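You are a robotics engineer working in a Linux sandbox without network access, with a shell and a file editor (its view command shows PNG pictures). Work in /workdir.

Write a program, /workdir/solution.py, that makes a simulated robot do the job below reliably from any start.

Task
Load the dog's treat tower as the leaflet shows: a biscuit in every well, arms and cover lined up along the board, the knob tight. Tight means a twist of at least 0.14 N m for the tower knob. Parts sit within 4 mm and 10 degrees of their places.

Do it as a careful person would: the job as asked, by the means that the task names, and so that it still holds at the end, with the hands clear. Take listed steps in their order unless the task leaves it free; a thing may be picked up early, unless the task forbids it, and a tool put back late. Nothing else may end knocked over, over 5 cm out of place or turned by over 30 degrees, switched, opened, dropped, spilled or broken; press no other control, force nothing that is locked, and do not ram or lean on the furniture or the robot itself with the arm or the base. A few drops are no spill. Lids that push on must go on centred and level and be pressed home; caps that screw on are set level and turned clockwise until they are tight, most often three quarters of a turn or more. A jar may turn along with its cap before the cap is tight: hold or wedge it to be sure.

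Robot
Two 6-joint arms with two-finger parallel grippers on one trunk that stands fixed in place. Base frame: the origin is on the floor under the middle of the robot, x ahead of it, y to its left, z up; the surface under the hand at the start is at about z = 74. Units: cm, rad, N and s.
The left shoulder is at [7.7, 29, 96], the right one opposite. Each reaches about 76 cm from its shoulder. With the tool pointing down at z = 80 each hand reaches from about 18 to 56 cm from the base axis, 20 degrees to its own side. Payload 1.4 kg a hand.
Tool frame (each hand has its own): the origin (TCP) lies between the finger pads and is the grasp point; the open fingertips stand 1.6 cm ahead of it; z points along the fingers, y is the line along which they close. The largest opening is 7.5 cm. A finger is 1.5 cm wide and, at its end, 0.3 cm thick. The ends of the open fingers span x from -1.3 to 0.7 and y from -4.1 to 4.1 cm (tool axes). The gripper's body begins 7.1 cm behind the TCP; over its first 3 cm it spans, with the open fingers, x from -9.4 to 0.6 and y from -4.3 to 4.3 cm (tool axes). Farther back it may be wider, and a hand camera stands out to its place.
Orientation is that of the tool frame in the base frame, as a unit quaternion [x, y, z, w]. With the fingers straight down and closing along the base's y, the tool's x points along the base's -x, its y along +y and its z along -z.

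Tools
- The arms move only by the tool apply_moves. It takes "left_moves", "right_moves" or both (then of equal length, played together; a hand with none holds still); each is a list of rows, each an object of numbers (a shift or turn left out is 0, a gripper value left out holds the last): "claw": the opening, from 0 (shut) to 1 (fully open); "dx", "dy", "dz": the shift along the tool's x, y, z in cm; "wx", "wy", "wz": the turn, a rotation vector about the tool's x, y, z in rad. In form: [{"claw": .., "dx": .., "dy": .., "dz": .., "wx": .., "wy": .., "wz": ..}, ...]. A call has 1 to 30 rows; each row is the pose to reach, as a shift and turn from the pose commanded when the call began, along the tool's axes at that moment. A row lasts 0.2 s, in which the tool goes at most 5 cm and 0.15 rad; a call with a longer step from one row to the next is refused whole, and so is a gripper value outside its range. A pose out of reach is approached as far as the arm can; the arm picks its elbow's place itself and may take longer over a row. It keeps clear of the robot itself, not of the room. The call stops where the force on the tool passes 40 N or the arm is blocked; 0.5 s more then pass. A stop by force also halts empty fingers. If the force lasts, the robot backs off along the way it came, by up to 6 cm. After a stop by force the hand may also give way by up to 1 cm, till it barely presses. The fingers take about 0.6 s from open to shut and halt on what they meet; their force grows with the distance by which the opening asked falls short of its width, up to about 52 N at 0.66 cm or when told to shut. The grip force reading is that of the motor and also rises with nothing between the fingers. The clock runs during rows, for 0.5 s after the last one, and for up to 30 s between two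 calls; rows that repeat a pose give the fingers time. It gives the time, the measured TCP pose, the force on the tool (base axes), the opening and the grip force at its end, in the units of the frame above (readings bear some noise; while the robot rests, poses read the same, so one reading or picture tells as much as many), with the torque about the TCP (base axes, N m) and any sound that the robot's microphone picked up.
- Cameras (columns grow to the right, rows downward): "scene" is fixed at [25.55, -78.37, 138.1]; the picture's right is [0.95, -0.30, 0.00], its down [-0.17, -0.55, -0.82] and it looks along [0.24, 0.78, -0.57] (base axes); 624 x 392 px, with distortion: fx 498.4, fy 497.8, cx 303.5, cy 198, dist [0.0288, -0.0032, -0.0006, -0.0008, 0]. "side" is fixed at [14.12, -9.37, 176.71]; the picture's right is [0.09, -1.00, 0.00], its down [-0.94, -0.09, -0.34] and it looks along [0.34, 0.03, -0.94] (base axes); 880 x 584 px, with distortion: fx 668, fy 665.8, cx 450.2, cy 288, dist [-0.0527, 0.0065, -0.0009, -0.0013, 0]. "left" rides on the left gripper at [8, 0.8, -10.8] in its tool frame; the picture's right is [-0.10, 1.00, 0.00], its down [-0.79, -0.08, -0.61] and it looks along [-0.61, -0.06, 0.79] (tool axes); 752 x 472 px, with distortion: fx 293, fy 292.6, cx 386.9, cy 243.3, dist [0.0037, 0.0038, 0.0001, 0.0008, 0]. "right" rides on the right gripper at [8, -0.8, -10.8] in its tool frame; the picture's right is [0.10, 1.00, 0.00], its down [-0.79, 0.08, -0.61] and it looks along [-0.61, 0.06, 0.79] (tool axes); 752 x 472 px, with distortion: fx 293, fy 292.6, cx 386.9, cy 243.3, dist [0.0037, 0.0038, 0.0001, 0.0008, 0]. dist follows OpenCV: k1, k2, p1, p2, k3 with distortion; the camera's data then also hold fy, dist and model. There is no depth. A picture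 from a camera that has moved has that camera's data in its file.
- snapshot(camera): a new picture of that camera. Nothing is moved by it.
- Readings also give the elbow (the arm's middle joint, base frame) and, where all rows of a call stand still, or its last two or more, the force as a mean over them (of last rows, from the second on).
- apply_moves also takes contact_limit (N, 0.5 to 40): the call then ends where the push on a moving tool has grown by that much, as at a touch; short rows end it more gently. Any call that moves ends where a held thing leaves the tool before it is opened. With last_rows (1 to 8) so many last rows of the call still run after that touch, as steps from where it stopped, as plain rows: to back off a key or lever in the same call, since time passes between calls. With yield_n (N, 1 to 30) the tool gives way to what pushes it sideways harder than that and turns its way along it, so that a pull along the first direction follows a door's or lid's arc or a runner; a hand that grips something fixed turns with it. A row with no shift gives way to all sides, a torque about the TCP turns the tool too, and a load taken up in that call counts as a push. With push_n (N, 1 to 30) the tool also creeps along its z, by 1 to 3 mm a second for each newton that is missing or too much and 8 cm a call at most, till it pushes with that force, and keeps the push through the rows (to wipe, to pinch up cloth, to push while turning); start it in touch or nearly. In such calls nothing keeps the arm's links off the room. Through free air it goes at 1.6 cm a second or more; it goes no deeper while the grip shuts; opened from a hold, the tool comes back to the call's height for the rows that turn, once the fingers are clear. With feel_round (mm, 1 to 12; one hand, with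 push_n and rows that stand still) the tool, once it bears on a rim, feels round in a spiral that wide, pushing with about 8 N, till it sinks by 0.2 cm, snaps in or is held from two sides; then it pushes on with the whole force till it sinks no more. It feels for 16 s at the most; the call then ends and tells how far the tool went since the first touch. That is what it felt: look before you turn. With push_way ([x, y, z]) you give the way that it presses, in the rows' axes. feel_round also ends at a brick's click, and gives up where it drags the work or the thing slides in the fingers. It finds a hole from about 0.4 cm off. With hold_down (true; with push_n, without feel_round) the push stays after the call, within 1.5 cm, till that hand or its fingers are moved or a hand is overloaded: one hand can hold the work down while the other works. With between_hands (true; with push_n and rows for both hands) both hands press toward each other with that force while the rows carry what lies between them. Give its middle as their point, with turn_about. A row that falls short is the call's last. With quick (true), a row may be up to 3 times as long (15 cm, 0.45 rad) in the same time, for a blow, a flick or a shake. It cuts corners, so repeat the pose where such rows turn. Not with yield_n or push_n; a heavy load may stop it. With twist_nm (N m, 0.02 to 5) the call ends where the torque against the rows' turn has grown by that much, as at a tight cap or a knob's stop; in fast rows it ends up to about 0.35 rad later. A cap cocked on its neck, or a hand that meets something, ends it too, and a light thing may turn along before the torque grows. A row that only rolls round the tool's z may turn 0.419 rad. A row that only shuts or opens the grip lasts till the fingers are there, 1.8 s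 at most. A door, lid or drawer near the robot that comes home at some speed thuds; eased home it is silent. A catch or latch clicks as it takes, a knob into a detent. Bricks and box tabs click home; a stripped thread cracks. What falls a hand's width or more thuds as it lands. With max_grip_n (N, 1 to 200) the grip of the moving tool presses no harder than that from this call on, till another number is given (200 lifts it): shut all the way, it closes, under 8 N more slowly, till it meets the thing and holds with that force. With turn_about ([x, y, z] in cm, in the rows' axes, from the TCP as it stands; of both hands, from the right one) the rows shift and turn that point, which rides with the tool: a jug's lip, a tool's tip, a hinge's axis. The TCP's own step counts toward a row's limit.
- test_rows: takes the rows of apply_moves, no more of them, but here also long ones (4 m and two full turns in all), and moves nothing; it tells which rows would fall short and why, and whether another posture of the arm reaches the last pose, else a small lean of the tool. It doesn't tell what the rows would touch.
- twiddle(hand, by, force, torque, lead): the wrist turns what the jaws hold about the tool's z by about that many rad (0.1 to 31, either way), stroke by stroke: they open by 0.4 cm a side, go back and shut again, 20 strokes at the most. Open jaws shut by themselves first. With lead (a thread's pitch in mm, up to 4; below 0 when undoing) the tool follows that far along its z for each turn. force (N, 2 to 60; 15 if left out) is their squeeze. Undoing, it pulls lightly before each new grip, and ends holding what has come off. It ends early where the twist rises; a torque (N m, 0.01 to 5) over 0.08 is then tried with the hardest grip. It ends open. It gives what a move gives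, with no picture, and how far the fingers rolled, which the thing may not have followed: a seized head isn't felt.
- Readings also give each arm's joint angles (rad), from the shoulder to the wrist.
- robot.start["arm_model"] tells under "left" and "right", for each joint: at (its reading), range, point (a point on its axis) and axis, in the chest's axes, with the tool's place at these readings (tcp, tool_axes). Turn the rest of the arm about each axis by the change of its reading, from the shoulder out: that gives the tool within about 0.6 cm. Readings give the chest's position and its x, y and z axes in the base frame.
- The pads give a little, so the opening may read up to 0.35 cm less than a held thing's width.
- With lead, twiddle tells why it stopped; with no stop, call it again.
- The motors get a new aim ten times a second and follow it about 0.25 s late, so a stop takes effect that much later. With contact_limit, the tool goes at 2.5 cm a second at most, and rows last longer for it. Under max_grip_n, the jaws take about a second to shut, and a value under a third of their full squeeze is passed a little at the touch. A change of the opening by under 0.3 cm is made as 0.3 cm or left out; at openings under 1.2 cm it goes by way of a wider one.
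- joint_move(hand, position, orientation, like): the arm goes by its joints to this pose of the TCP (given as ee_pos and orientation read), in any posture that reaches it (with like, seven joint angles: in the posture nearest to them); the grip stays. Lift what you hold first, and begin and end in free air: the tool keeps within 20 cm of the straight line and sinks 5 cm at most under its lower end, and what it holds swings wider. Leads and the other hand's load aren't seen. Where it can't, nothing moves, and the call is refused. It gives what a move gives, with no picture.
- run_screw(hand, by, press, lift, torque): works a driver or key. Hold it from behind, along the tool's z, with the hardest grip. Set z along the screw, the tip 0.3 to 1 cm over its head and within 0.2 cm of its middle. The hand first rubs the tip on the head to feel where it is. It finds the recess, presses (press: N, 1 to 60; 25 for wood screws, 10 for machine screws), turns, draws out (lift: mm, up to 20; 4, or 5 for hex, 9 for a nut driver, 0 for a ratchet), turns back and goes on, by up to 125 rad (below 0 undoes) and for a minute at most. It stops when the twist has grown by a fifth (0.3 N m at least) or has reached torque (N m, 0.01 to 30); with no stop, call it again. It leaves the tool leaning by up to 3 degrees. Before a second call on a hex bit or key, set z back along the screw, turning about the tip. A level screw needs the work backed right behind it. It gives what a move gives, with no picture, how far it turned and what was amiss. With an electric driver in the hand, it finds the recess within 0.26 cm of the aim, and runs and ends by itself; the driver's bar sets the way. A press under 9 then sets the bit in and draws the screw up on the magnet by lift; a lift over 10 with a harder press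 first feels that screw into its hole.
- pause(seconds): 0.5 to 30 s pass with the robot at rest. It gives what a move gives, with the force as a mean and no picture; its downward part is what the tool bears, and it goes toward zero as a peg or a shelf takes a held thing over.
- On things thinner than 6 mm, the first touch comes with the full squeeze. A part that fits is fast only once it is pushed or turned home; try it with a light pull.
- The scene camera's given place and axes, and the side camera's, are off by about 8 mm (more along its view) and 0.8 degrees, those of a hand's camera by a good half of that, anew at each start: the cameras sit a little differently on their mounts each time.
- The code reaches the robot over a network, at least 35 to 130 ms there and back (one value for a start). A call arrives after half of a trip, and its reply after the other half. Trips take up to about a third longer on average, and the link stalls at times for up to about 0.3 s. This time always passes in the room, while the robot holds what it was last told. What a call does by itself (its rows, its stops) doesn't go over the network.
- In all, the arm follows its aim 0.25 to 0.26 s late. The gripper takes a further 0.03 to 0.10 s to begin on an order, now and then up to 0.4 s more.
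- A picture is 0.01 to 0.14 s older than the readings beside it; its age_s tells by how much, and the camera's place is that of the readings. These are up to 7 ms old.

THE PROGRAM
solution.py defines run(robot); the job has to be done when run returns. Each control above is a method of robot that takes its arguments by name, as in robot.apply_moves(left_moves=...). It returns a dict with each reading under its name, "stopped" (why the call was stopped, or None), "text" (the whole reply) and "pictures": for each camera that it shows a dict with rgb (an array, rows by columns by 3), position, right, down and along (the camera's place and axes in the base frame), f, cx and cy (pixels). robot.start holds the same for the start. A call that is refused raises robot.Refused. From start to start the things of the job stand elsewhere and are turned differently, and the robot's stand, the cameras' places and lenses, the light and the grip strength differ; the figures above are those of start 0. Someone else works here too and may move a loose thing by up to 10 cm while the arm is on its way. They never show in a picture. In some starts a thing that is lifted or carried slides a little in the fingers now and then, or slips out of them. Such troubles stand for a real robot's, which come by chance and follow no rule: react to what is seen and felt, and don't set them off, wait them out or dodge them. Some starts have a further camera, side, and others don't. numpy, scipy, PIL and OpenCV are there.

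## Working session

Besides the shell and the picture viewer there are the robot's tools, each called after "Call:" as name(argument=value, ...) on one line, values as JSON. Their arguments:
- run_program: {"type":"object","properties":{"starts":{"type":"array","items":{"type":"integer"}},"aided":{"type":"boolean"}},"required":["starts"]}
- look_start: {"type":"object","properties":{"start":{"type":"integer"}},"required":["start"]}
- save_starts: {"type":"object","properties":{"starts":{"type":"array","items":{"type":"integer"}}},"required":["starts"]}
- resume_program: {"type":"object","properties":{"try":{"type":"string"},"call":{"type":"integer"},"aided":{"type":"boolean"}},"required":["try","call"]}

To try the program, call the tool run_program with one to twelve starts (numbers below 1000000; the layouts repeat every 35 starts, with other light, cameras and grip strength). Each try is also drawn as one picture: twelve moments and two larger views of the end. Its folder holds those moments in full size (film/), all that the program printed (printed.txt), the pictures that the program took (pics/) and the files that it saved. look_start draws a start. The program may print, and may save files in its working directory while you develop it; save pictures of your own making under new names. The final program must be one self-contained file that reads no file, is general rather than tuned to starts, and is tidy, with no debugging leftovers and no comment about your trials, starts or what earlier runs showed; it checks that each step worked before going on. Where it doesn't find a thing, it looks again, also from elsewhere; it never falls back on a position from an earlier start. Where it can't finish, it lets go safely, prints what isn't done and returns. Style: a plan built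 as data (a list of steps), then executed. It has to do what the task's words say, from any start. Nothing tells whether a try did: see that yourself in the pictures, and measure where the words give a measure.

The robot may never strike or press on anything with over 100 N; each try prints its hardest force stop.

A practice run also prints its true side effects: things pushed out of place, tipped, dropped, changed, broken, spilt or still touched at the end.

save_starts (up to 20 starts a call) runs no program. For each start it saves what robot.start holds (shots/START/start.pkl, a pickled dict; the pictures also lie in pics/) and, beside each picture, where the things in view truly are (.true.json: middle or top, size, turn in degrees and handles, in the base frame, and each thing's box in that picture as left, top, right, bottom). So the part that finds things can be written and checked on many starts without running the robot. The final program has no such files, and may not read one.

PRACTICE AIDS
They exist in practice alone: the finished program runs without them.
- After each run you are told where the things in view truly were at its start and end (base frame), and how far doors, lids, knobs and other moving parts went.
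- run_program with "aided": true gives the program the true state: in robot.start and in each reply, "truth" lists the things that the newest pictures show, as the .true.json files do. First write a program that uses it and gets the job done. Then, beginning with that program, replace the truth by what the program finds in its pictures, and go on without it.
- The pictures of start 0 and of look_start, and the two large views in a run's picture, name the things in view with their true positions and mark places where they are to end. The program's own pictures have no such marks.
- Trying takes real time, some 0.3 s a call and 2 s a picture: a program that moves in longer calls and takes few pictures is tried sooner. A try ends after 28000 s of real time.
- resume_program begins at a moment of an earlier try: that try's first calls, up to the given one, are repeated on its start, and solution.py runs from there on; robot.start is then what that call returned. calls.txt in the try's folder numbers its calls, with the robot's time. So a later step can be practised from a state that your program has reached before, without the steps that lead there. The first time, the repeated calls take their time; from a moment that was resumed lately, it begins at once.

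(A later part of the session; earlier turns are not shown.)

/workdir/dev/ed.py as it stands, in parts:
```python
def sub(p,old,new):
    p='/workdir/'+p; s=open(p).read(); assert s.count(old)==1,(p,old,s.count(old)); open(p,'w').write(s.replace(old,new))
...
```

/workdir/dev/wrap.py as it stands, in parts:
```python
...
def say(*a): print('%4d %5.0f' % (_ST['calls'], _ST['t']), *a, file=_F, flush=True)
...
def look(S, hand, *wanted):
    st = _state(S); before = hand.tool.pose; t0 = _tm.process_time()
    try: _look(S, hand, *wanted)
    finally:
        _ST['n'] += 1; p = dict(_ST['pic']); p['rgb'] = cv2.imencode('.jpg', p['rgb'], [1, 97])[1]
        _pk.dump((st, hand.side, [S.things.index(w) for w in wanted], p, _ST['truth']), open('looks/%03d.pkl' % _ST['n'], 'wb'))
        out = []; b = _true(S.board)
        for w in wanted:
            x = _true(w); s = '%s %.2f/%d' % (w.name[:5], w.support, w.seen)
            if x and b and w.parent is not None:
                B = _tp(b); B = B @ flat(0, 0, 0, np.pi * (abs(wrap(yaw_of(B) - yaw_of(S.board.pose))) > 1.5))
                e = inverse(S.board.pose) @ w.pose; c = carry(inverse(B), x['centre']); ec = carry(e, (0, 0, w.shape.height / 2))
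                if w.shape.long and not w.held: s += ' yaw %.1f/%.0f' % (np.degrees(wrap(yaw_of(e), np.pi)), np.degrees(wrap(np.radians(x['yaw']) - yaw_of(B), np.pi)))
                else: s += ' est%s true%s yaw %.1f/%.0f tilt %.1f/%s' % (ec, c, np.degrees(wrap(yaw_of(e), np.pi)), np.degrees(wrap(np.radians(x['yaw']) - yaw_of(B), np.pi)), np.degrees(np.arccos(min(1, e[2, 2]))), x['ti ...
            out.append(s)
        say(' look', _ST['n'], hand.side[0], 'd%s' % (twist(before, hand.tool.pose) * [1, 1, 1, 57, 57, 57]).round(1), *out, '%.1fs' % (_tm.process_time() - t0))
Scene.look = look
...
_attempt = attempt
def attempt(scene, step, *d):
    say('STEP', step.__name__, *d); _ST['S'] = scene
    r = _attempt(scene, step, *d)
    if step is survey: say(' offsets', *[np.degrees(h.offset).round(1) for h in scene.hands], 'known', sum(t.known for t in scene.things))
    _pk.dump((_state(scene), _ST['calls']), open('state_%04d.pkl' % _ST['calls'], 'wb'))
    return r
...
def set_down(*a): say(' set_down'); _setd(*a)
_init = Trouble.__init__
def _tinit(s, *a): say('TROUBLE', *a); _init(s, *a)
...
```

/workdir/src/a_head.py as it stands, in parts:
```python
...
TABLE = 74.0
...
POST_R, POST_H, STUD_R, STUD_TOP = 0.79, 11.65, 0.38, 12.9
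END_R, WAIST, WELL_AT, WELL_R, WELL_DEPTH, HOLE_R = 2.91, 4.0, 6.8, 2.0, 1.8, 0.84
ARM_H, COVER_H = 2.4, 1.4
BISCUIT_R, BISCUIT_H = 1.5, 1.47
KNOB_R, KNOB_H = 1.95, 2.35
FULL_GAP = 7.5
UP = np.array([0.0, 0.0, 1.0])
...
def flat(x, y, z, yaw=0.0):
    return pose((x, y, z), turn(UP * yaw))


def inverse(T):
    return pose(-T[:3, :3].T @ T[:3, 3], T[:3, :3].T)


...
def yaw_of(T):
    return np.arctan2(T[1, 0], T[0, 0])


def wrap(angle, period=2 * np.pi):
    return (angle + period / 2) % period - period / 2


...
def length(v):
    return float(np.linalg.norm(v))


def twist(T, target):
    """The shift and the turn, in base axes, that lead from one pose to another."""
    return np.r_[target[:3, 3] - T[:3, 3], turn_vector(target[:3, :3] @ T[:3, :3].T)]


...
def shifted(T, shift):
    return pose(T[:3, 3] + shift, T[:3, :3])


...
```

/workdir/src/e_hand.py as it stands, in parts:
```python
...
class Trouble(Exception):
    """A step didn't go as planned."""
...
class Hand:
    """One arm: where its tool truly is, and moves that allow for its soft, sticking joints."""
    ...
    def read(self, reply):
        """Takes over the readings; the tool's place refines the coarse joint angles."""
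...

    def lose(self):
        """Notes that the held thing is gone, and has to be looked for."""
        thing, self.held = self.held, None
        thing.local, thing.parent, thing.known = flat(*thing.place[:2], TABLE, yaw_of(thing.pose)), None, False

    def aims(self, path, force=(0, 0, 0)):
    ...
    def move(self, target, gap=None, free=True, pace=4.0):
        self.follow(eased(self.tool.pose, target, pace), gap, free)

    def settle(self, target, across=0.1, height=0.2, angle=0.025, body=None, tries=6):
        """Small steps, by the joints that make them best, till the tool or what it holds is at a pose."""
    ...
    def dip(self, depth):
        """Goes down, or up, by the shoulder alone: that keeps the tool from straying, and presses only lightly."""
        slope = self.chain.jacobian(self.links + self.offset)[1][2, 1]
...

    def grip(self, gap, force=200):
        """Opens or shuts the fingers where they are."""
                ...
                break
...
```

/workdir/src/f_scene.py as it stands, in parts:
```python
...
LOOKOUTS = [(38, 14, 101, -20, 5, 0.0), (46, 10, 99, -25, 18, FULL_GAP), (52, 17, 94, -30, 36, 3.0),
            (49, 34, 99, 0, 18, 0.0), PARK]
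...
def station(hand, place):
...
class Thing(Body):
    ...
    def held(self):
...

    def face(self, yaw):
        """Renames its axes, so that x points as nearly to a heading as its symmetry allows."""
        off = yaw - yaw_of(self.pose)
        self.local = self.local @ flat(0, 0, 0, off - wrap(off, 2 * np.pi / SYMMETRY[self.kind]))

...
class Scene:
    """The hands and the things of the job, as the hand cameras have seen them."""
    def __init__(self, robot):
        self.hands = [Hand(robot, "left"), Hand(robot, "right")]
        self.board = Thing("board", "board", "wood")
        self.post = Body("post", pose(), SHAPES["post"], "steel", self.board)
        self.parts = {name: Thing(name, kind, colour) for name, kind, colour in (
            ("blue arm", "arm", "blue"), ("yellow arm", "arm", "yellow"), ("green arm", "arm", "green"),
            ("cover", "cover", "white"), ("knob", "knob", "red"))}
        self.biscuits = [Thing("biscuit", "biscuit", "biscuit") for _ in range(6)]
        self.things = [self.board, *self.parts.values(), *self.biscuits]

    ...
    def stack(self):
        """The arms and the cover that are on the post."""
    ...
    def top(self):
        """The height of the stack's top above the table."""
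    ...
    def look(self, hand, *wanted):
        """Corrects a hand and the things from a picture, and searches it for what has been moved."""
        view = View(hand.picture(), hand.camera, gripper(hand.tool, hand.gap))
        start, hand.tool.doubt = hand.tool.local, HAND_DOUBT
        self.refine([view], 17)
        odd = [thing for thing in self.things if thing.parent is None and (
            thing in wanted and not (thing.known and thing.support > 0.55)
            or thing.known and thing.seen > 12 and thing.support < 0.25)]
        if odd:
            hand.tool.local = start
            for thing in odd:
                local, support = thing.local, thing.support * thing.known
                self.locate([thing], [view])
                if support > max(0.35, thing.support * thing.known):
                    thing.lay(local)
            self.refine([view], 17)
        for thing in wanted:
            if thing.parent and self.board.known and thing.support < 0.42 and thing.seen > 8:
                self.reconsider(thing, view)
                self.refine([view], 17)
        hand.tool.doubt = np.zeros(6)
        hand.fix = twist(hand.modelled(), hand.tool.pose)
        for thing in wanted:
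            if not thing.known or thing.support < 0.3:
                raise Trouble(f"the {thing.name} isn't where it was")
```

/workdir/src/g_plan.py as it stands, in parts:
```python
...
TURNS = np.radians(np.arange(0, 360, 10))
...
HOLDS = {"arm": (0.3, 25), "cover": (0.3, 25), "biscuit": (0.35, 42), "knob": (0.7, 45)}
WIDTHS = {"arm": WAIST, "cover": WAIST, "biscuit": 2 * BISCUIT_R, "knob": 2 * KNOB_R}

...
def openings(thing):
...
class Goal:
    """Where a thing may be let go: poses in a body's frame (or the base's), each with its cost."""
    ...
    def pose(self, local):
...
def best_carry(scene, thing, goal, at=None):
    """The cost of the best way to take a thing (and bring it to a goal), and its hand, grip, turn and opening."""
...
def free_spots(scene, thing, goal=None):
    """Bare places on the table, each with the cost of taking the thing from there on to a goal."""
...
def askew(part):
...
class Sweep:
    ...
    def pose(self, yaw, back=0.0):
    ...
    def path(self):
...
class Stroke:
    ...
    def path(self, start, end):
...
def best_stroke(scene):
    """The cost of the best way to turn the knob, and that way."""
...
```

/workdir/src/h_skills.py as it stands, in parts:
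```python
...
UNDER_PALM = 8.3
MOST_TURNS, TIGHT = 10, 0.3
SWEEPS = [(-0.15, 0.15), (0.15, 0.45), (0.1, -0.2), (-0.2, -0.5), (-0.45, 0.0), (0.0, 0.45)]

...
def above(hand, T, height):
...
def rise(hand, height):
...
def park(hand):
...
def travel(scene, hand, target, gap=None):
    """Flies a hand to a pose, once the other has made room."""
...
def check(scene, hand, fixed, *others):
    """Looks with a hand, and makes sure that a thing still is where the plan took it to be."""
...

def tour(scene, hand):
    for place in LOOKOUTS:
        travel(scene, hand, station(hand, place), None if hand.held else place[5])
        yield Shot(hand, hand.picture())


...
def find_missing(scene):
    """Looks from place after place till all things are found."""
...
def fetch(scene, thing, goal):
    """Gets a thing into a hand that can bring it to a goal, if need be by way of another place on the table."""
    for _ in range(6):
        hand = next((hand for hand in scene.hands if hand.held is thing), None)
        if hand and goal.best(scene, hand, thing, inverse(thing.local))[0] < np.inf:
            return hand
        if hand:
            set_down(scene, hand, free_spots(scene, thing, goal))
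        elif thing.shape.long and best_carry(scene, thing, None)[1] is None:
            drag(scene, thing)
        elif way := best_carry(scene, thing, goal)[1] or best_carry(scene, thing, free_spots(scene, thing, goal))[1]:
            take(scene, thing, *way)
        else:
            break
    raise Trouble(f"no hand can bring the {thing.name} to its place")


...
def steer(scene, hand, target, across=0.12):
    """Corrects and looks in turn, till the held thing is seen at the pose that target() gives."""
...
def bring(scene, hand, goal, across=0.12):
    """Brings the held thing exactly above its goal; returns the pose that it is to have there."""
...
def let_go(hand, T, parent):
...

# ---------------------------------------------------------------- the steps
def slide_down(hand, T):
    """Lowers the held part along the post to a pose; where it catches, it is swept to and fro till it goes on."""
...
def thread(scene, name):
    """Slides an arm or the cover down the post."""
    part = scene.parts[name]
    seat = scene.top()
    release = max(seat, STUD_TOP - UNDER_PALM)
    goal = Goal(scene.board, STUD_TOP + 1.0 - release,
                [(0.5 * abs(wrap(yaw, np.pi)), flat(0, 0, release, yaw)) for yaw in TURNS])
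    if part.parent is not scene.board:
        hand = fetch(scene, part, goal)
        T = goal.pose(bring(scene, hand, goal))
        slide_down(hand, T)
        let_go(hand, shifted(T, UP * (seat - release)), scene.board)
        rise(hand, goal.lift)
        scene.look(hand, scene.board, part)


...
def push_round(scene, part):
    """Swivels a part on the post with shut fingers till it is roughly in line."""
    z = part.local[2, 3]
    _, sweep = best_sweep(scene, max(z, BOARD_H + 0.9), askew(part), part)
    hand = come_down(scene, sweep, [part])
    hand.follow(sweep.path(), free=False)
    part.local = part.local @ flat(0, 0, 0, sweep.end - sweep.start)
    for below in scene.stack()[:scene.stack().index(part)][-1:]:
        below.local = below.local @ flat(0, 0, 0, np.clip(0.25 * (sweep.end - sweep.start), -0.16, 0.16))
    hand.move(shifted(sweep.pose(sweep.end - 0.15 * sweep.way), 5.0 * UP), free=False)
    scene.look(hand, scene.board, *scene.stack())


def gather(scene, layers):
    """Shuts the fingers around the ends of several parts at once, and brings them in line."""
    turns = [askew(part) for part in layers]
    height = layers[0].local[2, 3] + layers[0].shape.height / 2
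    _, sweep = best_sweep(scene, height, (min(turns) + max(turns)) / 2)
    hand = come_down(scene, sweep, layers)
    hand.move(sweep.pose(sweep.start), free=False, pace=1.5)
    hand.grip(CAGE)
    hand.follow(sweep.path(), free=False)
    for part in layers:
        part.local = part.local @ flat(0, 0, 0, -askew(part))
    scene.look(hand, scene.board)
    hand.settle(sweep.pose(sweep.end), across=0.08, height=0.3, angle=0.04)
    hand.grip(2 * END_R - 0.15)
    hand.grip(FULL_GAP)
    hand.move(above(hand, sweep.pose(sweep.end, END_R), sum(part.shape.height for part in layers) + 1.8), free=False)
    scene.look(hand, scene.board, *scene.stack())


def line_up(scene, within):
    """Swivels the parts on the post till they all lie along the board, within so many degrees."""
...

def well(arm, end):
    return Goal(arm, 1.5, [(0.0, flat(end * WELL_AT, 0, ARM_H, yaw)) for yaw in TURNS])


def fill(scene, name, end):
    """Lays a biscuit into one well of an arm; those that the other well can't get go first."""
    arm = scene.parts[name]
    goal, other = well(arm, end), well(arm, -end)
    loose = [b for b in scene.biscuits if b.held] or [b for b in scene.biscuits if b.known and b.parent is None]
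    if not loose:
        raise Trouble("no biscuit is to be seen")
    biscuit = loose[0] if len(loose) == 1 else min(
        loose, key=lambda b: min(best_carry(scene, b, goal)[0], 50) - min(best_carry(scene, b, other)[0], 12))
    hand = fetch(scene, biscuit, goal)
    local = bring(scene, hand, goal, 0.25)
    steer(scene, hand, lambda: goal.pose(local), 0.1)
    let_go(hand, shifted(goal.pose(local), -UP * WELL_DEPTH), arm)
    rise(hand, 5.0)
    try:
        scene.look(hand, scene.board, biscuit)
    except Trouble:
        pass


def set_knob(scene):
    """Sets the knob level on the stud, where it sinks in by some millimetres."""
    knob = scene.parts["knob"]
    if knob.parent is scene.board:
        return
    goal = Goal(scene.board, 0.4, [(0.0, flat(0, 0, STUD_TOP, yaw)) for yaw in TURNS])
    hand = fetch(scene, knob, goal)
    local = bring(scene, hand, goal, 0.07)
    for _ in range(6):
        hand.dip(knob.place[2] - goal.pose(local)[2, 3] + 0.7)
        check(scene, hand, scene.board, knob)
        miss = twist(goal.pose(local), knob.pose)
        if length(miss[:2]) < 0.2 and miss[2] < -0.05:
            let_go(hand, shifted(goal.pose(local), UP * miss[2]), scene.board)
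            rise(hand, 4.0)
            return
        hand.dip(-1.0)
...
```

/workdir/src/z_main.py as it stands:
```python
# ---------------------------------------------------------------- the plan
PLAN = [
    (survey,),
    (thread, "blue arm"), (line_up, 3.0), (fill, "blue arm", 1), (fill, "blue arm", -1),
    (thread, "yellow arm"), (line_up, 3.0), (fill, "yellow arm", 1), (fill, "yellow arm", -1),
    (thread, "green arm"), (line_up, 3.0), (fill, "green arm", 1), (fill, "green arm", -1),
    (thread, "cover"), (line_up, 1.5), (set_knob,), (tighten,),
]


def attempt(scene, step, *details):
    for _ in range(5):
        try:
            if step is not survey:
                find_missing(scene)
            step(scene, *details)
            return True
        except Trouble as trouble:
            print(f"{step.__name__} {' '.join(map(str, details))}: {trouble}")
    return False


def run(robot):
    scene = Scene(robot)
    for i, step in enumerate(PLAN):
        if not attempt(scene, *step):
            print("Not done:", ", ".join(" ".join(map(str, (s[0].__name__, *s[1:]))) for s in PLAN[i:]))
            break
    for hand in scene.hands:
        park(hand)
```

```bash
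cd /workdir/dev && python3 - <<'E'
from ed import *
sub('src/a_head.py','BISCUIT_R, BISCUIT_H = 1.5, 1.47','BISCUIT_R, BISCUIT_H = 1.48, 1.43')
sub('src/g_plan.py','"biscuit": 2 * BISCUIT_R, "knob": 2 * KNOB_R}','"biscuit": 3.0, "knob": 3.9}')
sub('src/f_scene.py','''            if not thing.known or thing.support < 0.3:
                raise''','''            if not thing.known or thing.support < 0.3:
                thing.known = thing.parent is not None and not thing.held
                raise''')
sub('src/h_skills.py','''def tour(scene, hand):''','''def confirm(scene, hand, *things):
    """Makes sure that things are on the tower, by a look from where the hand is or else from other places."""
    for place in LOOKOUTS[1:3]:
        try:
            return scene.look(hand, scene.board, *things)
        except Trouble:
            travel(scene, hand, station(hand, place), place[5])
    scene.look(hand, scene.board, *things)


def tour(scene, hand):''')
sub('src/h_skills.py','''    for _ in range(6):
        hand = next((hand for hand in scene.hands if hand.held is thing), None)
''','''    for _ in range(6):
        if not thing.known:
            raise Trouble(f"the {thing.name} is nowhere to be seen")
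        hand = next((hand for hand in scene.hands if hand.held is thing), None)
''')
sub('src/h_skills.py','''# ---------------------------------------------------------------- the steps
''','''def free_hands(scene, keep=True):
    """Opens fingers that are shut on the tower, and lays down what a hand holds, unless it is seen and to be kept."""
    for hand in scene.hands:
        thing = hand.held
        if thing is None:
            if hand.squeeze > 0.6 and hand.gap > 1:
                hand.grip(min(hand.gap + 2, FULL_GAP))
        elif not thing.known and hand.squeeze < 0.4:
            hand.lose()
        elif not (thing.known and keep):
            set_down(scene, hand, free_spots(scene, thing))
            thing.known = False


# ---------------------------------------------------------------- the steps
''')
sub('src/h_skills.py','''    if part.parent is not scene.board:
        hand = fetch(scene, part, goal)
''','''    hand = scene.hands[0]
    if part.parent is not scene.board:
        hand = fetch(scene, part, goal)
''')
sub('src/h_skills.py','''        rise(hand, goal.lift)
        scene.look(hand, scene.board, part)
''','''        rise(hand, goal.lift)
    confirm(scene, hand, part)
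''')
sub('src/h_skills.py','''5.0 * UP), free=False)
    scene.look(hand, scene.board, *scene.stack())''','''5.0 * UP), free=False)
    confirm(scene, hand, *scene.stack())''')
sub('src/h_skills.py','''+ 1.8), free=False)
    scene.look(hand, scene.board, *scene.stack())''','''+ 1.8), free=False)
    confirm(scene, hand, *scene.stack())''')
s=open('../src/h_skills.py').read()
a=s.index('def well(arm, end)')
s=s[:a]+'''def well(arm, end):
    return Goal(arm, 1.5, [(0.0, flat(end * WELL_AT, 0, ARM_H, yaw)) for yaw in TURNS])


def next_biscuit(scene, goal, other):
    """The biscuit in the hand, or else the one that suits a well best as against the other well."""
    loose = [b for b in scene.biscuits if b.held] or [b for b in scene.biscuits if b.known and b.parent is None]
    if not loose:
        raise Trouble("no biscuit is to be seen")
    return min(loose, key=lambda b: min(best_carry(scene, b, goal)[0], 50) - min(best_carry(scene, b, other)[0], 12))


def fill(scene, name, end):
    """Lays a biscuit into the middle of one of an arm's wells."""
    arm, hand = scene.parts[name], scene.hands[0]
    biscuit = next((b for b in scene.biscuits if b.parent is arm and b.local[0, 3] * end > 0), None)
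    if biscuit is None:
        goal = well(arm, end)
        biscuit = next_biscuit(scene, goal, well(arm, -end))
        hand = fetch(scene, biscuit, goal)
        local = bring(scene, hand, goal, 0.25)
        steer(scene, hand, lambda: goal.pose(local), 0.1)
        let_go(hand, shifted(goal.pose(local), -UP * WELL_DEPTH), arm)
        rise(hand, 5.0)
    try:
        confirm(scene, hand, biscuit)
    except Trouble:
        if scene.board.known:
            biscuit.lose()
        raise


def set_knob(scene):
    """Sets the knob level on the stud, where it sinks in by some millimetres."""
    knob = scene.parts["knob"]
    if knob.parent is scene.board:
        return
    goal = Goal(scene.board, 0.4, [(0.0, flat(0, 0, STUD_TOP, yaw)) for yaw in TURNS])
    hand = fetch(scene, knob, goal)
    local = bring(scene, hand, goal, 0.07)
    for _ in range(6):
        hand.dip(knob.place[2] - goal.pose(local)[2, 3] + 0.7)
        check(scene, hand, scene.board, knob)
        miss = twist(goal.pose(local), knob.pose)
        if length(miss[:2]) < 0.2 and miss[2] < -0.05:
            let_go(hand, shifted(goal.pose(local), UP * miss[2]), scene.board)
            rise(hand, 4.0)
            return
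        hand.dip(-1.0)
        steer(scene, hand, lambda: shifted(goal.pose(local), UP * goal.lift), 0.07)
    raise Trouble("the knob doesn't sink onto the stud")


def turn_knob(scene, stroke):
    """Grips the knob and makes one stroke, in small steps if it is near the cover; says whether it is tight."""
    hand, knob = stroke.hand, stroke.knob
    check(scene, hand, scene.board, knob)
    hand.settle(stroke.pose(0), across=0.15, height=0.2)
    hand.grip(WIDTHS["knob"] - 1.0)
    if abs(hand.gap - WIDTHS["knob"]) > 0.3:
        raise Trouble("the fingers missed the knob")
    left = knob.local[2, 3] - scene.top()
    ends = np.linspace(0, stroke.arc, int(stroke.arc / (0.055 if left < 0.3 else 0.3)) + 2)
    for start, end in zip(ends, ends[1:]):
        hand.follow(stroke.path(start, end), free=False)
        if tight := hand.torque[2] > TIGHT:
            break
    hand.grip(openings(knob)[0])
    if tight and left > 0.45:
        raise Trouble("the knob jams above the cover")
    return tight


def tighten(scene):
    """Screws the knob down stroke by stroke, and makes sure that the parts haven't turned along."""
    _, stroke = best_stroke(scene)
    if stroke is None:
        raise Trouble("no hand can turn the knob")
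    hand = stroke.hand
    travel(scene, hand, above(hand, stroke.pose(0), 4.0), openings(stroke.knob)[0])
    check(scene, hand, scene.board, stroke.knob)
    hand.move(stroke.pose(0), pace=2.0)
    for _ in range(int(MOST_TURNS * 2 * np.pi / stroke.arc)):
        if turn_knob(scene, stroke):
            break
        hand.follow(stroke.path(stroke.arc, 0))
    else:
        raise Trouble("the knob doesn't get tight")
    rise(hand, 4.0)
    confirm(scene, hand, *scene.parts.values())
    if max(abs(askew(part)) for part in scene.stack()) > np.radians(2.5):
        line_up(scene, 1.5)
        raise Trouble("the parts had turned with the knob")


def withdraw(scene):
    """Lets go safely, and takes both hands clear."""
    free_hands(scene, keep=False)
    for hand in scene.hands:
        park(hand)
'''
open('../src/h_skills.py','w').write(s)
sub('src/h_skills.py','MOST_TURNS, TIGHT = 10, 0.3\n','MOST_TURNS = 10\nTIGHT = 0.5  # N m as read, well above what the joints\' friction adds to the reading\n')
sub('src/e_hand.py','''    def lose(self):
        """Notes that the held thing is gone, and has to be looked for."""
        thing, self.held = self.held, None
        thing.local, thing.parent, thing.known = flat(*thing.place[:2], TABLE, yaw_of(thing.pose)), None, False
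''','''    def lose(self):
        self.held.lose()
        self.held = None
''')
sub('src/f_scene.py','''    def face(self, yaw):''','''    def lose(self):
        """Notes that it is gone from its place, and has to be looked for."""
        self.local, self.parent, self.known = flat(*self.place[:2], TABLE, yaw_of(self.pose)), None, False

    def face(self, yaw):''')
open('../src/z_main.py','w').write('''# ---------------------------------------------------------------- the plan
PLAN = [
    ("look the table over", survey),
    ("blue arm onto the post", thread, "blue arm"),
    ("blue arm in line", line_up, 3.0),
    ("first biscuit into the blue arm", fill, "blue arm", 1),
    ("second biscuit into the blue arm", fill, "blue arm", -1),
    ("yellow arm onto the post", thread, "yellow arm"),
    ("yellow arm in line", line_up, 3.0),
    ("first biscuit into the yellow arm", fill, "yellow arm", 1),
    ("second biscuit into the yellow arm", fill, "yellow arm", -1),
    ("green arm onto the post", thread, "green arm"),
    ("green arm in line", line_up, 3.0),
    ("first biscuit into the green arm", fill, "green arm", 1),
    ("second biscuit into the green arm", fill, "green arm", -1),
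    ("cover onto the post", thread, "cover"),
    ("arms and cover in line", line_up, 1.5),
    ("knob onto the stud", set_knob),
    ("knob tight", tighten),
]
ATTEMPTS = 6


def attempt(scene, title, step, *details):
    """Carries out a step; after trouble it sorts itself out and begins the step again."""
    for _ in range(ATTEMPTS):
        try:
            if step not in (survey, withdraw):
                free_hands(scene)
                find_missing(scene)
            step(scene, *details)
            return True
        except (Trouble, scene.robot.Refused) as trouble:
            print(f"{title}: {trouble}")
    return False


def run(robot):
    scene = Scene(robot)
    steps = list(PLAN)
    while steps and attempt(scene, *steps[0]):
        steps.pop(0)
    if not attempt(scene, "hands clear", withdraw):
        steps.append(("hands clear",))
    print("Not done: " + ", ".join(step[0] for step in steps) if steps else "The treat tower is loaded.")
''')
sub('src/f_scene.py','''        self.hands = [Hand(robot, "left")''','''        self.robot = robot
        self.hands = [Hand(robot, "left")''')
# logging
sub('dev/wrap.py','''def attempt(scene, step, *d):
    say('STEP', step.__name__, *d); _ST['S'] = scene
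    r = _attempt(scene, step, *d)''','''def attempt(scene, title, step, *d):
    say('STEP', step.__name__, *d); _ST['S'] = scene
    r = _attempt(scene, title, step, *d)''')
sub('dev/wrap.py',"t0 = _tm.process_time()\n","t0 = _tm.process_time(); held = hand.held; was = held and held.local\n")
sub('dev/wrap.py',"        say(' look', _ST['n']","        if held and held.held and length(twist(was, held.local) * [1, 1, 1, 5, 5, 5]) > 0.4: out.append('SLID %s' % ((inverse(was) @ held.local)[:3, 3].round(2),) + ' %.1f' % np.degrees(length(twist(was, held.local)[3:])))\n        say(' look', _ST['n']")
sub('dev/wrap.py',"_init = Trouble.__init__",'''_turn = turn_knob
def turn_knob(scene, stroke):
    M = []; h = stroke.hand
    def follow(*a, **k): Hand.follow(h, *a, **k); M.append(h.torque[2])
    h.follow = follow
    try: return _turn(scene, stroke)
    finally:
        del h.follow
        if M: say(' stroke', h.side[0], np.degrees([stroke.tilt, stroke.arc]).round(), 'left %.2f' % (stroke.knob.local[2, 3] - scene.top()), 'M %.2f %.2f' % (min(M), np.median(M)), M[-10:] if max(M) > 0.2 else max(M))
_init = Trouble.__init__''')
E
cat kinsim.py | head -60; ../build.sh dev/wrap.py
```

```text
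# kinematic dry run: exact robot, no vision
from vis import *
import sys,vis
exec(compile(open('/workdir/src/z_main.py').read(),'z_main','exec'),vis.__dict__); PLAN=vis.PLAN
NOTE=[]
def run_(self,path,gap=None,free=True):
    if gap is not None: self.gap=gap
    for q in path:
        self.links=self.motors=q; self.tool.local=self.modelled()
        r=self.chain.room(q); ST['room']=min(ST['room'],r); ST['rows']+=1
        f,rest=(carry(self.tool.pose,p) for p in gripper_points(round(self.gap,1),self.sign))
        ST['clear']=min(ST['clear'],clearance(rest,S.bodies(self.held)))
        ST['post']=min(ST['post'],clearance(f,[S.post])); ST['body']=min(ST['body'],body_gap(self,self.tool.pose,round(self.gap,1)))
def grip_(self,gap,force=200):
    t=min(S.things[1:],key=lambda t:length(t.place-self.tool.place)); w=WIDTHS[t.kind] if length(t.place-self.tool.place)<3 else 0
    self.gap=max(gap,w-0.05); self.squeeze=5*(gap<w)
Hand.run=run_; Hand.grip=grip_; Hand.synchronise=lambda s:setattr(s,'adrift',False); Hand.settle=lambda s,*a,**k:True
Scene.look=lambda s,*a:None
def hook(name,note):
    f=getattr(vis,name)
    def g(*a): NOTE.append(note(*a)); return f(*a)
    setattr(vis,name,g)
hook('take',lambda s,t,h,grip,*a:'%s%s%d'%(t.name[:2],h.side[0].upper(),round(np.degrees(np.arccos(-grip[2,2])))))
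hook('come_down',lambda s,w,l:'(none)' if w is None else '(%s%s%d/%d)'%('p' if w.way else 'g%d'%len(l),w.hand.side[0].upper(),round(np.degrees(w.tilt)),round(np.degrees(w.end-w.start))))
hook('set_down',lambda *a:'DOWN')
for n in ('drag',):
    if hasattr(vis,n): hook(n,lambda *a,n=n:n.upper())
def setup(n,dx=0,dy=0):
    global S,ST
    S=Scene(Fake(load(n))); ST=dict(room=9,clear=9,post=9,body=9,rows=0); NOTE.clear()
    B=[b for b in true_bodies(truth(n)) if b.name!='post']
    for t in S.things:
        b=next((b for b in B if b.colour==t.colour),None)
        if b: B.remove(b); t.lay(b.pose)
    S.board.local=shifted(S.board.local,np.array([dx,dy,0])); return S
if __name__=='__main__':
  for n in map(int,sys.argv[1:]):
    setup(n); t0=time.time()
    for st in PLAN[1:]:
        try: st[0](S,*st[1:])
        except Trouble as e: NOTE.append('!! '+str(e)); break
    print(n,' '.join(NOTE),'|',' '.join('%s %.2f'%kv for kv in ST.items()),'t%.0f'%(time.time()-t0),flush=True)
1878 solution.py
```

```bash
cd /workdir && ls && wc -l src/*.py dev/wrap.py && cat build.sh && cat src/a_head.py src/b_shapes.py
```

```text
__pycache__
build.sh
dev
pics
runs
shots
solution.py
src
src_old3
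start0
   82 src/a_head.py
  154 src/b_shapes.py
  295 src/c_vision.py
   77 src/d_arm.py
  231 src/e_hand.py
  244 src/f_scene.py
  223 src/g_plan.py
  420 src/h_skills.py
   45 src/z_main.py
  101 dev/wrap.py
 1872 total
#!/bin/bash
# build.sh [extra dev files]: joins the sources into solution.py
cd /workdir; python3 - "$@" <<'PY'
import glob,sys
parts=[open(f).read().strip('\n') for f in sorted(glob.glob('src/[a-z]_*.py'))+sys.argv[1:]]
open('solution.py','w').write('\n\n\n'.join(parts)+'\n')
PY
python3 -m py_compile solution.py && wc -l solution.py
"""Loads the dog's treat tower: arm, two biscuits (three times), cover, knob."""
from functools import lru_cache

import cv2
import numpy as np
from scipy.optimize import least_squares
from scipy.spatial import ConvexHull
from scipy.spatial.transform import Rotation

# ---------------------------------------------------------------- sizes (cm)
TABLE = 74.0
BOARD_L, BOARD_W, BOARD_H, BOARD_CORNER = 28.0, 17.0, 3.25, 2.25
POST_R, POST_H, STUD_R, STUD_TOP = 0.79, 11.65, 0.38, 12.9
END_R, WAIST, WELL_AT, WELL_R, WELL_DEPTH, HOLE_R = 2.91, 4.0, 6.8, 2.0, 1.8, 0.84
ARM_H, COVER_H = 2.4, 1.4
BISCUIT_R, BISCUIT_H = 1.48, 1.43
KNOB_R, KNOB_H = 1.95, 2.35
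FULL_GAP = 7.5
UP = np.array([0.0, 0.0, 1.0])


# ---------------------------------------------------------------- poses
def turn(v):
    return cv2.Rodrigues(np.asarray(v, float))[0]


def turn_vector(R):
    return Rotation.from_matrix(R).as_rotvec()


def pose(p=(0, 0, 0), R=np.eye(3)):
    T = np.eye(4)
    T[:3, :3], T[:3, 3] = R, p
    return T


def flat(x, y, z, yaw=0.0):
    return pose((x, y, z), turn(UP * yaw))


def inverse(T):
    return pose(-T[:3, :3].T @ T[:3, 3], T[:3, :3].T)


def carry(T, points):
    return np.asarray(points, float) @ T[:3, :3].T + T[:3, 3]


def yaw_of(T):
    return np.arctan2(T[1, 0], T[0, 0])


def wrap(angle, period=2 * np.pi):
    return (angle + period / 2) % period - period / 2


def heading(yaw):
    return np.array([np.cos(yaw), np.sin(yaw), 0.0])


def length(v):
    return float(np.linalg.norm(v))


def twist(T, target):
    """The shift and the turn, in base axes, that lead from one pose to another."""
    return np.r_[target[:3, 3] - T[:3, 3], turn_vector(target[:3, :3] @ T[:3, :3].T)]


def twisted(T, step):
    return pose(T[:3, 3] + step[:3], turn(step[3:]) @ T[:3, :3])


def shifted(T, shift):
    return pose(T[:3, 3] + shift, T[:3, :3])


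def tool_pose(p, yaw, tilt):
    """Fingers down, closing level, and swung by tilt toward the heading yaw."""
    return pose(p, turn(UP * yaw) @ turn([0, -tilt, 0]) @ np.diag([-1.0, 1.0, -1.0]))


# ---------------------------------------------------------------- shapes
class Solid:
    """A convex body: its faces, and points along its edges that may lie on its outline."""

    def __init__(self, corners, spacing=0.45):
        self.corners = corners = np.asarray(corners, float)
        hull = ConvexHull(corners)
        self.planes = np.unique(hull.equations.round(6), axis=0)
        self.uppers = self.planes[self.planes[:, 2] > -0.01]
        self.middle = (corners.min(0) + corners.max(0)) / 2
        self.radius = np.linalg.norm(corners - self.middle, axis=1).max()
        rows = []
        for face, others in enumerate(hull.neighbors):
            for k, other in enumerate(others):
                one, two = hull.equations[face], hull.equations[other]
                if other > face and one[:3] @ two[:3] < 0.99999:
                    a, b = corners[np.delete(hull.simplices[face], k)]
                    n = int(np.ceil(length(b - a) / spacing))
                    rows += [np.r_[a + (b - a) * (i + 0.5) / n, (b - a) / n, one[:3], two[:3]] for i in range(n)]
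        self.points, self.steps, self.face_a, self.face_b = np.split(np.array(rows), 4, axis=1)

    def outline(self, eye, gloss):
        """Points, edge steps and outward directions of the outline as seen from eye, without a top that mirrors."""
        sight = eye - self.points
        sight /= np.linalg.norm(sight, axis=1)[:, None]
        one, two = ((sight * face).sum(1) > gloss * (face[:, 2] > 0.99) for face in (self.face_a, self.face_b))
        on = one != two
        return self.points[on], self.steps[on], (self.face_a + self.face_b)[on]

    def entry(self, eye, points, grow=0.0):
        """Where each ray from eye enters the body (1 is at its point; inf is a miss)."""
        rays = points - eye
        out = np.full(len(points), np.inf)
        near = (np.linalg.norm(np.cross(rays, self.middle - eye), axis=1)
                < (self.radius + 2 * grow + 0.1) * np.linalg.norm(rays, axis=1))
        if near.any():
            room = grow - self.planes[:, 3] - self.planes[:, :3] @ eye
            rate = rays[near] @ self.planes[:, :3].T
            rate[np.abs(rate) < 1e-9] = 1e-9
            at = room / rate
            first = np.where(rate < 0, at, 0).max(1)
            last = np.where(rate > 0, at, np.inf).min(1)
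            out[near] = np.where(first < last, first, np.inf)
        return out


def circle(radius, sides=32, x=0.0):
    a = np.arange(sides) * 2 * np.pi / sides
    return np.c_[x + radius * np.cos(a), radius * np.sin(a)]


def rounded_rectangle(half_x, half_y, corner):
    a = np.linspace(0, np.pi / 2, 7)
    quarter = np.c_[half_x - corner + corner * np.cos(a), half_y - corner + corner * np.sin(a)]
    return np.vstack([quarter * (i, j) for i in (1, -1) for j in (1, -1)])


def prism(outline, low, high, bevel):
    """An upright prism with bevelled rims; outline(inset) gives its corners."""
    rings = [(bevel, low), (0, low + bevel), (0, high - bevel), (bevel, high)]
    return Solid(np.vstack([np.c_[outline(i), np.full(len(outline(i)), z)] for i, z in rings]))


def box(xs, ys, zs):
    return Solid([(x, y, z) for x in xs for y in ys for z in zs], spacing=2.0)


class Shape:
    """Convex bodies, round holes (x, radius) in the top, the weight (N), and the slope below which the top mirrors."""

    def __init__(self, solids, height, holes=(), weight=0.0, gloss=0.0):
        self.solids, self.height, self.holes, self.weight, self.gloss = solids, height, holes, weight, gloss
        self.long = max(np.abs(solid.corners[:, 0]).max() for solid in solids) > 5

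    def open_to(self, eye, points):
        """Which points are seen through a hole in the top face."""
        out = np.zeros(len(points), bool)
        for x, radius in self.holes if eye[2] > self.height + 1 else ():
            through = eye + (points - eye) * (self.height - eye[2]) / np.minimum(points[:, 2:] - eye[2], -0.1)
            out |= ((np.hypot(through[:, 0] - x, through[:, 1]) < radius - 0.05)
                    & (np.hypot(points[:, 0] - x, points[:, 1]) < radius))
        return out

    def hole_rims(self, eye):
        """Points, edge steps and directions into the hole, for what shows of each dark opening."""
        for x, radius in self.holes if eye[2] > self.height + 1 else ():
            centre = np.array([x, 0, 0])
            way = np.c_[circle(1.0, 24), np.zeros(24)]
            rings = [(radius + HOLE_BEVEL, self.height), (radius, self.height - HOLE_BEVEL)]
            for (r, z), (r_other, z_other) in (rings, rings[::-1]):
                points = centre + way * r + UP * z
                through = eye + (points - eye) * (z_other - eye[2]) / (z - eye[2])
                on = np.linalg.norm((through - centre)[:, :2], axis=1) < r_other
                yield points[on], np.cross(UP, way[on]) * r * np.pi / 12, -way[on]


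HOLE_BEVEL = 0.07
ARM_BEVEL, BOARD_BEVEL = 0.08, 0.35


def swivel_shape(height, wells, weight):
    def waist(inset):
        return np.array([(x, y * (WAIST / 2 - inset)) for x in (-WELL_AT, WELL_AT) for y in (-1, 1)])

    ends = [prism(lambda inset, x=x: circle(END_R - inset, x=x), 0, height, ARM_BEVEL) for x in (-WELL_AT, WELL_AT)]
    holes = [(0, HOLE_R)] + [(x, WELL_R) for x in (-WELL_AT, WELL_AT) if wells]
    return Shape(ends + [prism(waist, 0, height, ARM_BEVEL)], height, holes, weight)


def make_shapes():
    return {
        "arm": swivel_shape(ARM_H, True, 0.8),
        "cover": swivel_shape(COVER_H, False, 0.6),
        "biscuit": Shape([prism(lambda i: circle(BISCUIT_R - i, 24), 0, BISCUIT_H, 0.1)], BISCUIT_H),
        "knob": Shape([prism(lambda i: circle(KNOB_R - i, 24), 0, KNOB_H, 0.04)], KNOB_H, gloss=0.33),
        "board": Shape([prism(lambda i: rounded_rectangle(BOARD_L / 2 - i, BOARD_W / 2 - i, BOARD_CORNER - i),
                              0, BOARD_H, BOARD_BEVEL)], BOARD_H),
        "post": Shape([prism(lambda i: circle(POST_R - i, 24), BOARD_H - 0.3, POST_H, 0.25),
                       prism(lambda i: circle(STUD_R - i, 16), POST_H - 0.2, STUD_TOP, 0.08)], STUD_TOP),
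    }


SHAPES = make_shapes()

# A finger's sections: z, far x, near x, and its inner and outer face from the pad's plane.
FINGER = [(1.6, -0.45, 0.7, 0.0, 0.2), (0.6, -1.45, 0.7, 0.0, 0.32), (-1.25, -3.0, 0.7, 0.06, 0.66),
          (-4.85, -6.0, 0.7, 0.15, 2.12), (-5.7, -7.0, 0.7, 0.24, 2.35)]


def finger_shape(side):
    def section(z, far, near, inner, outer):
        return [(x, side * y, z) for x in (far, near) for y in (inner, outer)]

    return Shape([Solid(section(*a) + section(*b), 0.25) for a, b in zip(FINGER, FINGER[1:])], 0.0)


FINGERS = {side: finger_shape(side) for side in (-1, 1)}
PALM = Shape([box((-9.4, 0.7), (-6.2, 6.2), (-7.1, -5.7)), box((-9.4, 0.7), (-4.6, 4.6), (-20.0, -7.1))], 0.0)


@lru_cache
def gripper_points(gap, sign):
    """Points on the underside of a gripper: those of its fingertips, and all others."""
    edges = np.vstack([solid.points[::2] for solid in FINGERS[1].solids]) + (0, gap / 2, 0)
    fingers = np.vstack([edges, edges * (1, -1, 1)])
    palm = [(x, y, -5.7) for x in np.linspace(-9.4, 0.7, 11) for y in np.linspace(-6, 6, 13)]
    flank = [(0.7, y, z) for y in np.linspace(-4.3, 4.3, 9) for z in np.linspace(-10, -6, 5)]
    wrist = [(x, y, z) for x, y in circle(3.2, 12, -4.4) for z in np.linspace(-20, -11, 7)]
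    stalk = [(x, 0.7 * sign, -11.6) for x in np.linspace(-1, 7, 9)]
    cube = np.array([(x, y, z) for x in (-1, 0, 1) for y in (-1, 0, 1) for z in (-1, 0, 1)]) * 1.15
    camera = cube @ turn([0, 0.658, 0]) + (8.67, 0.7 * sign, -11.67)
    return fingers, np.vstack([palm, flank, wrist, stalk, camera])
```

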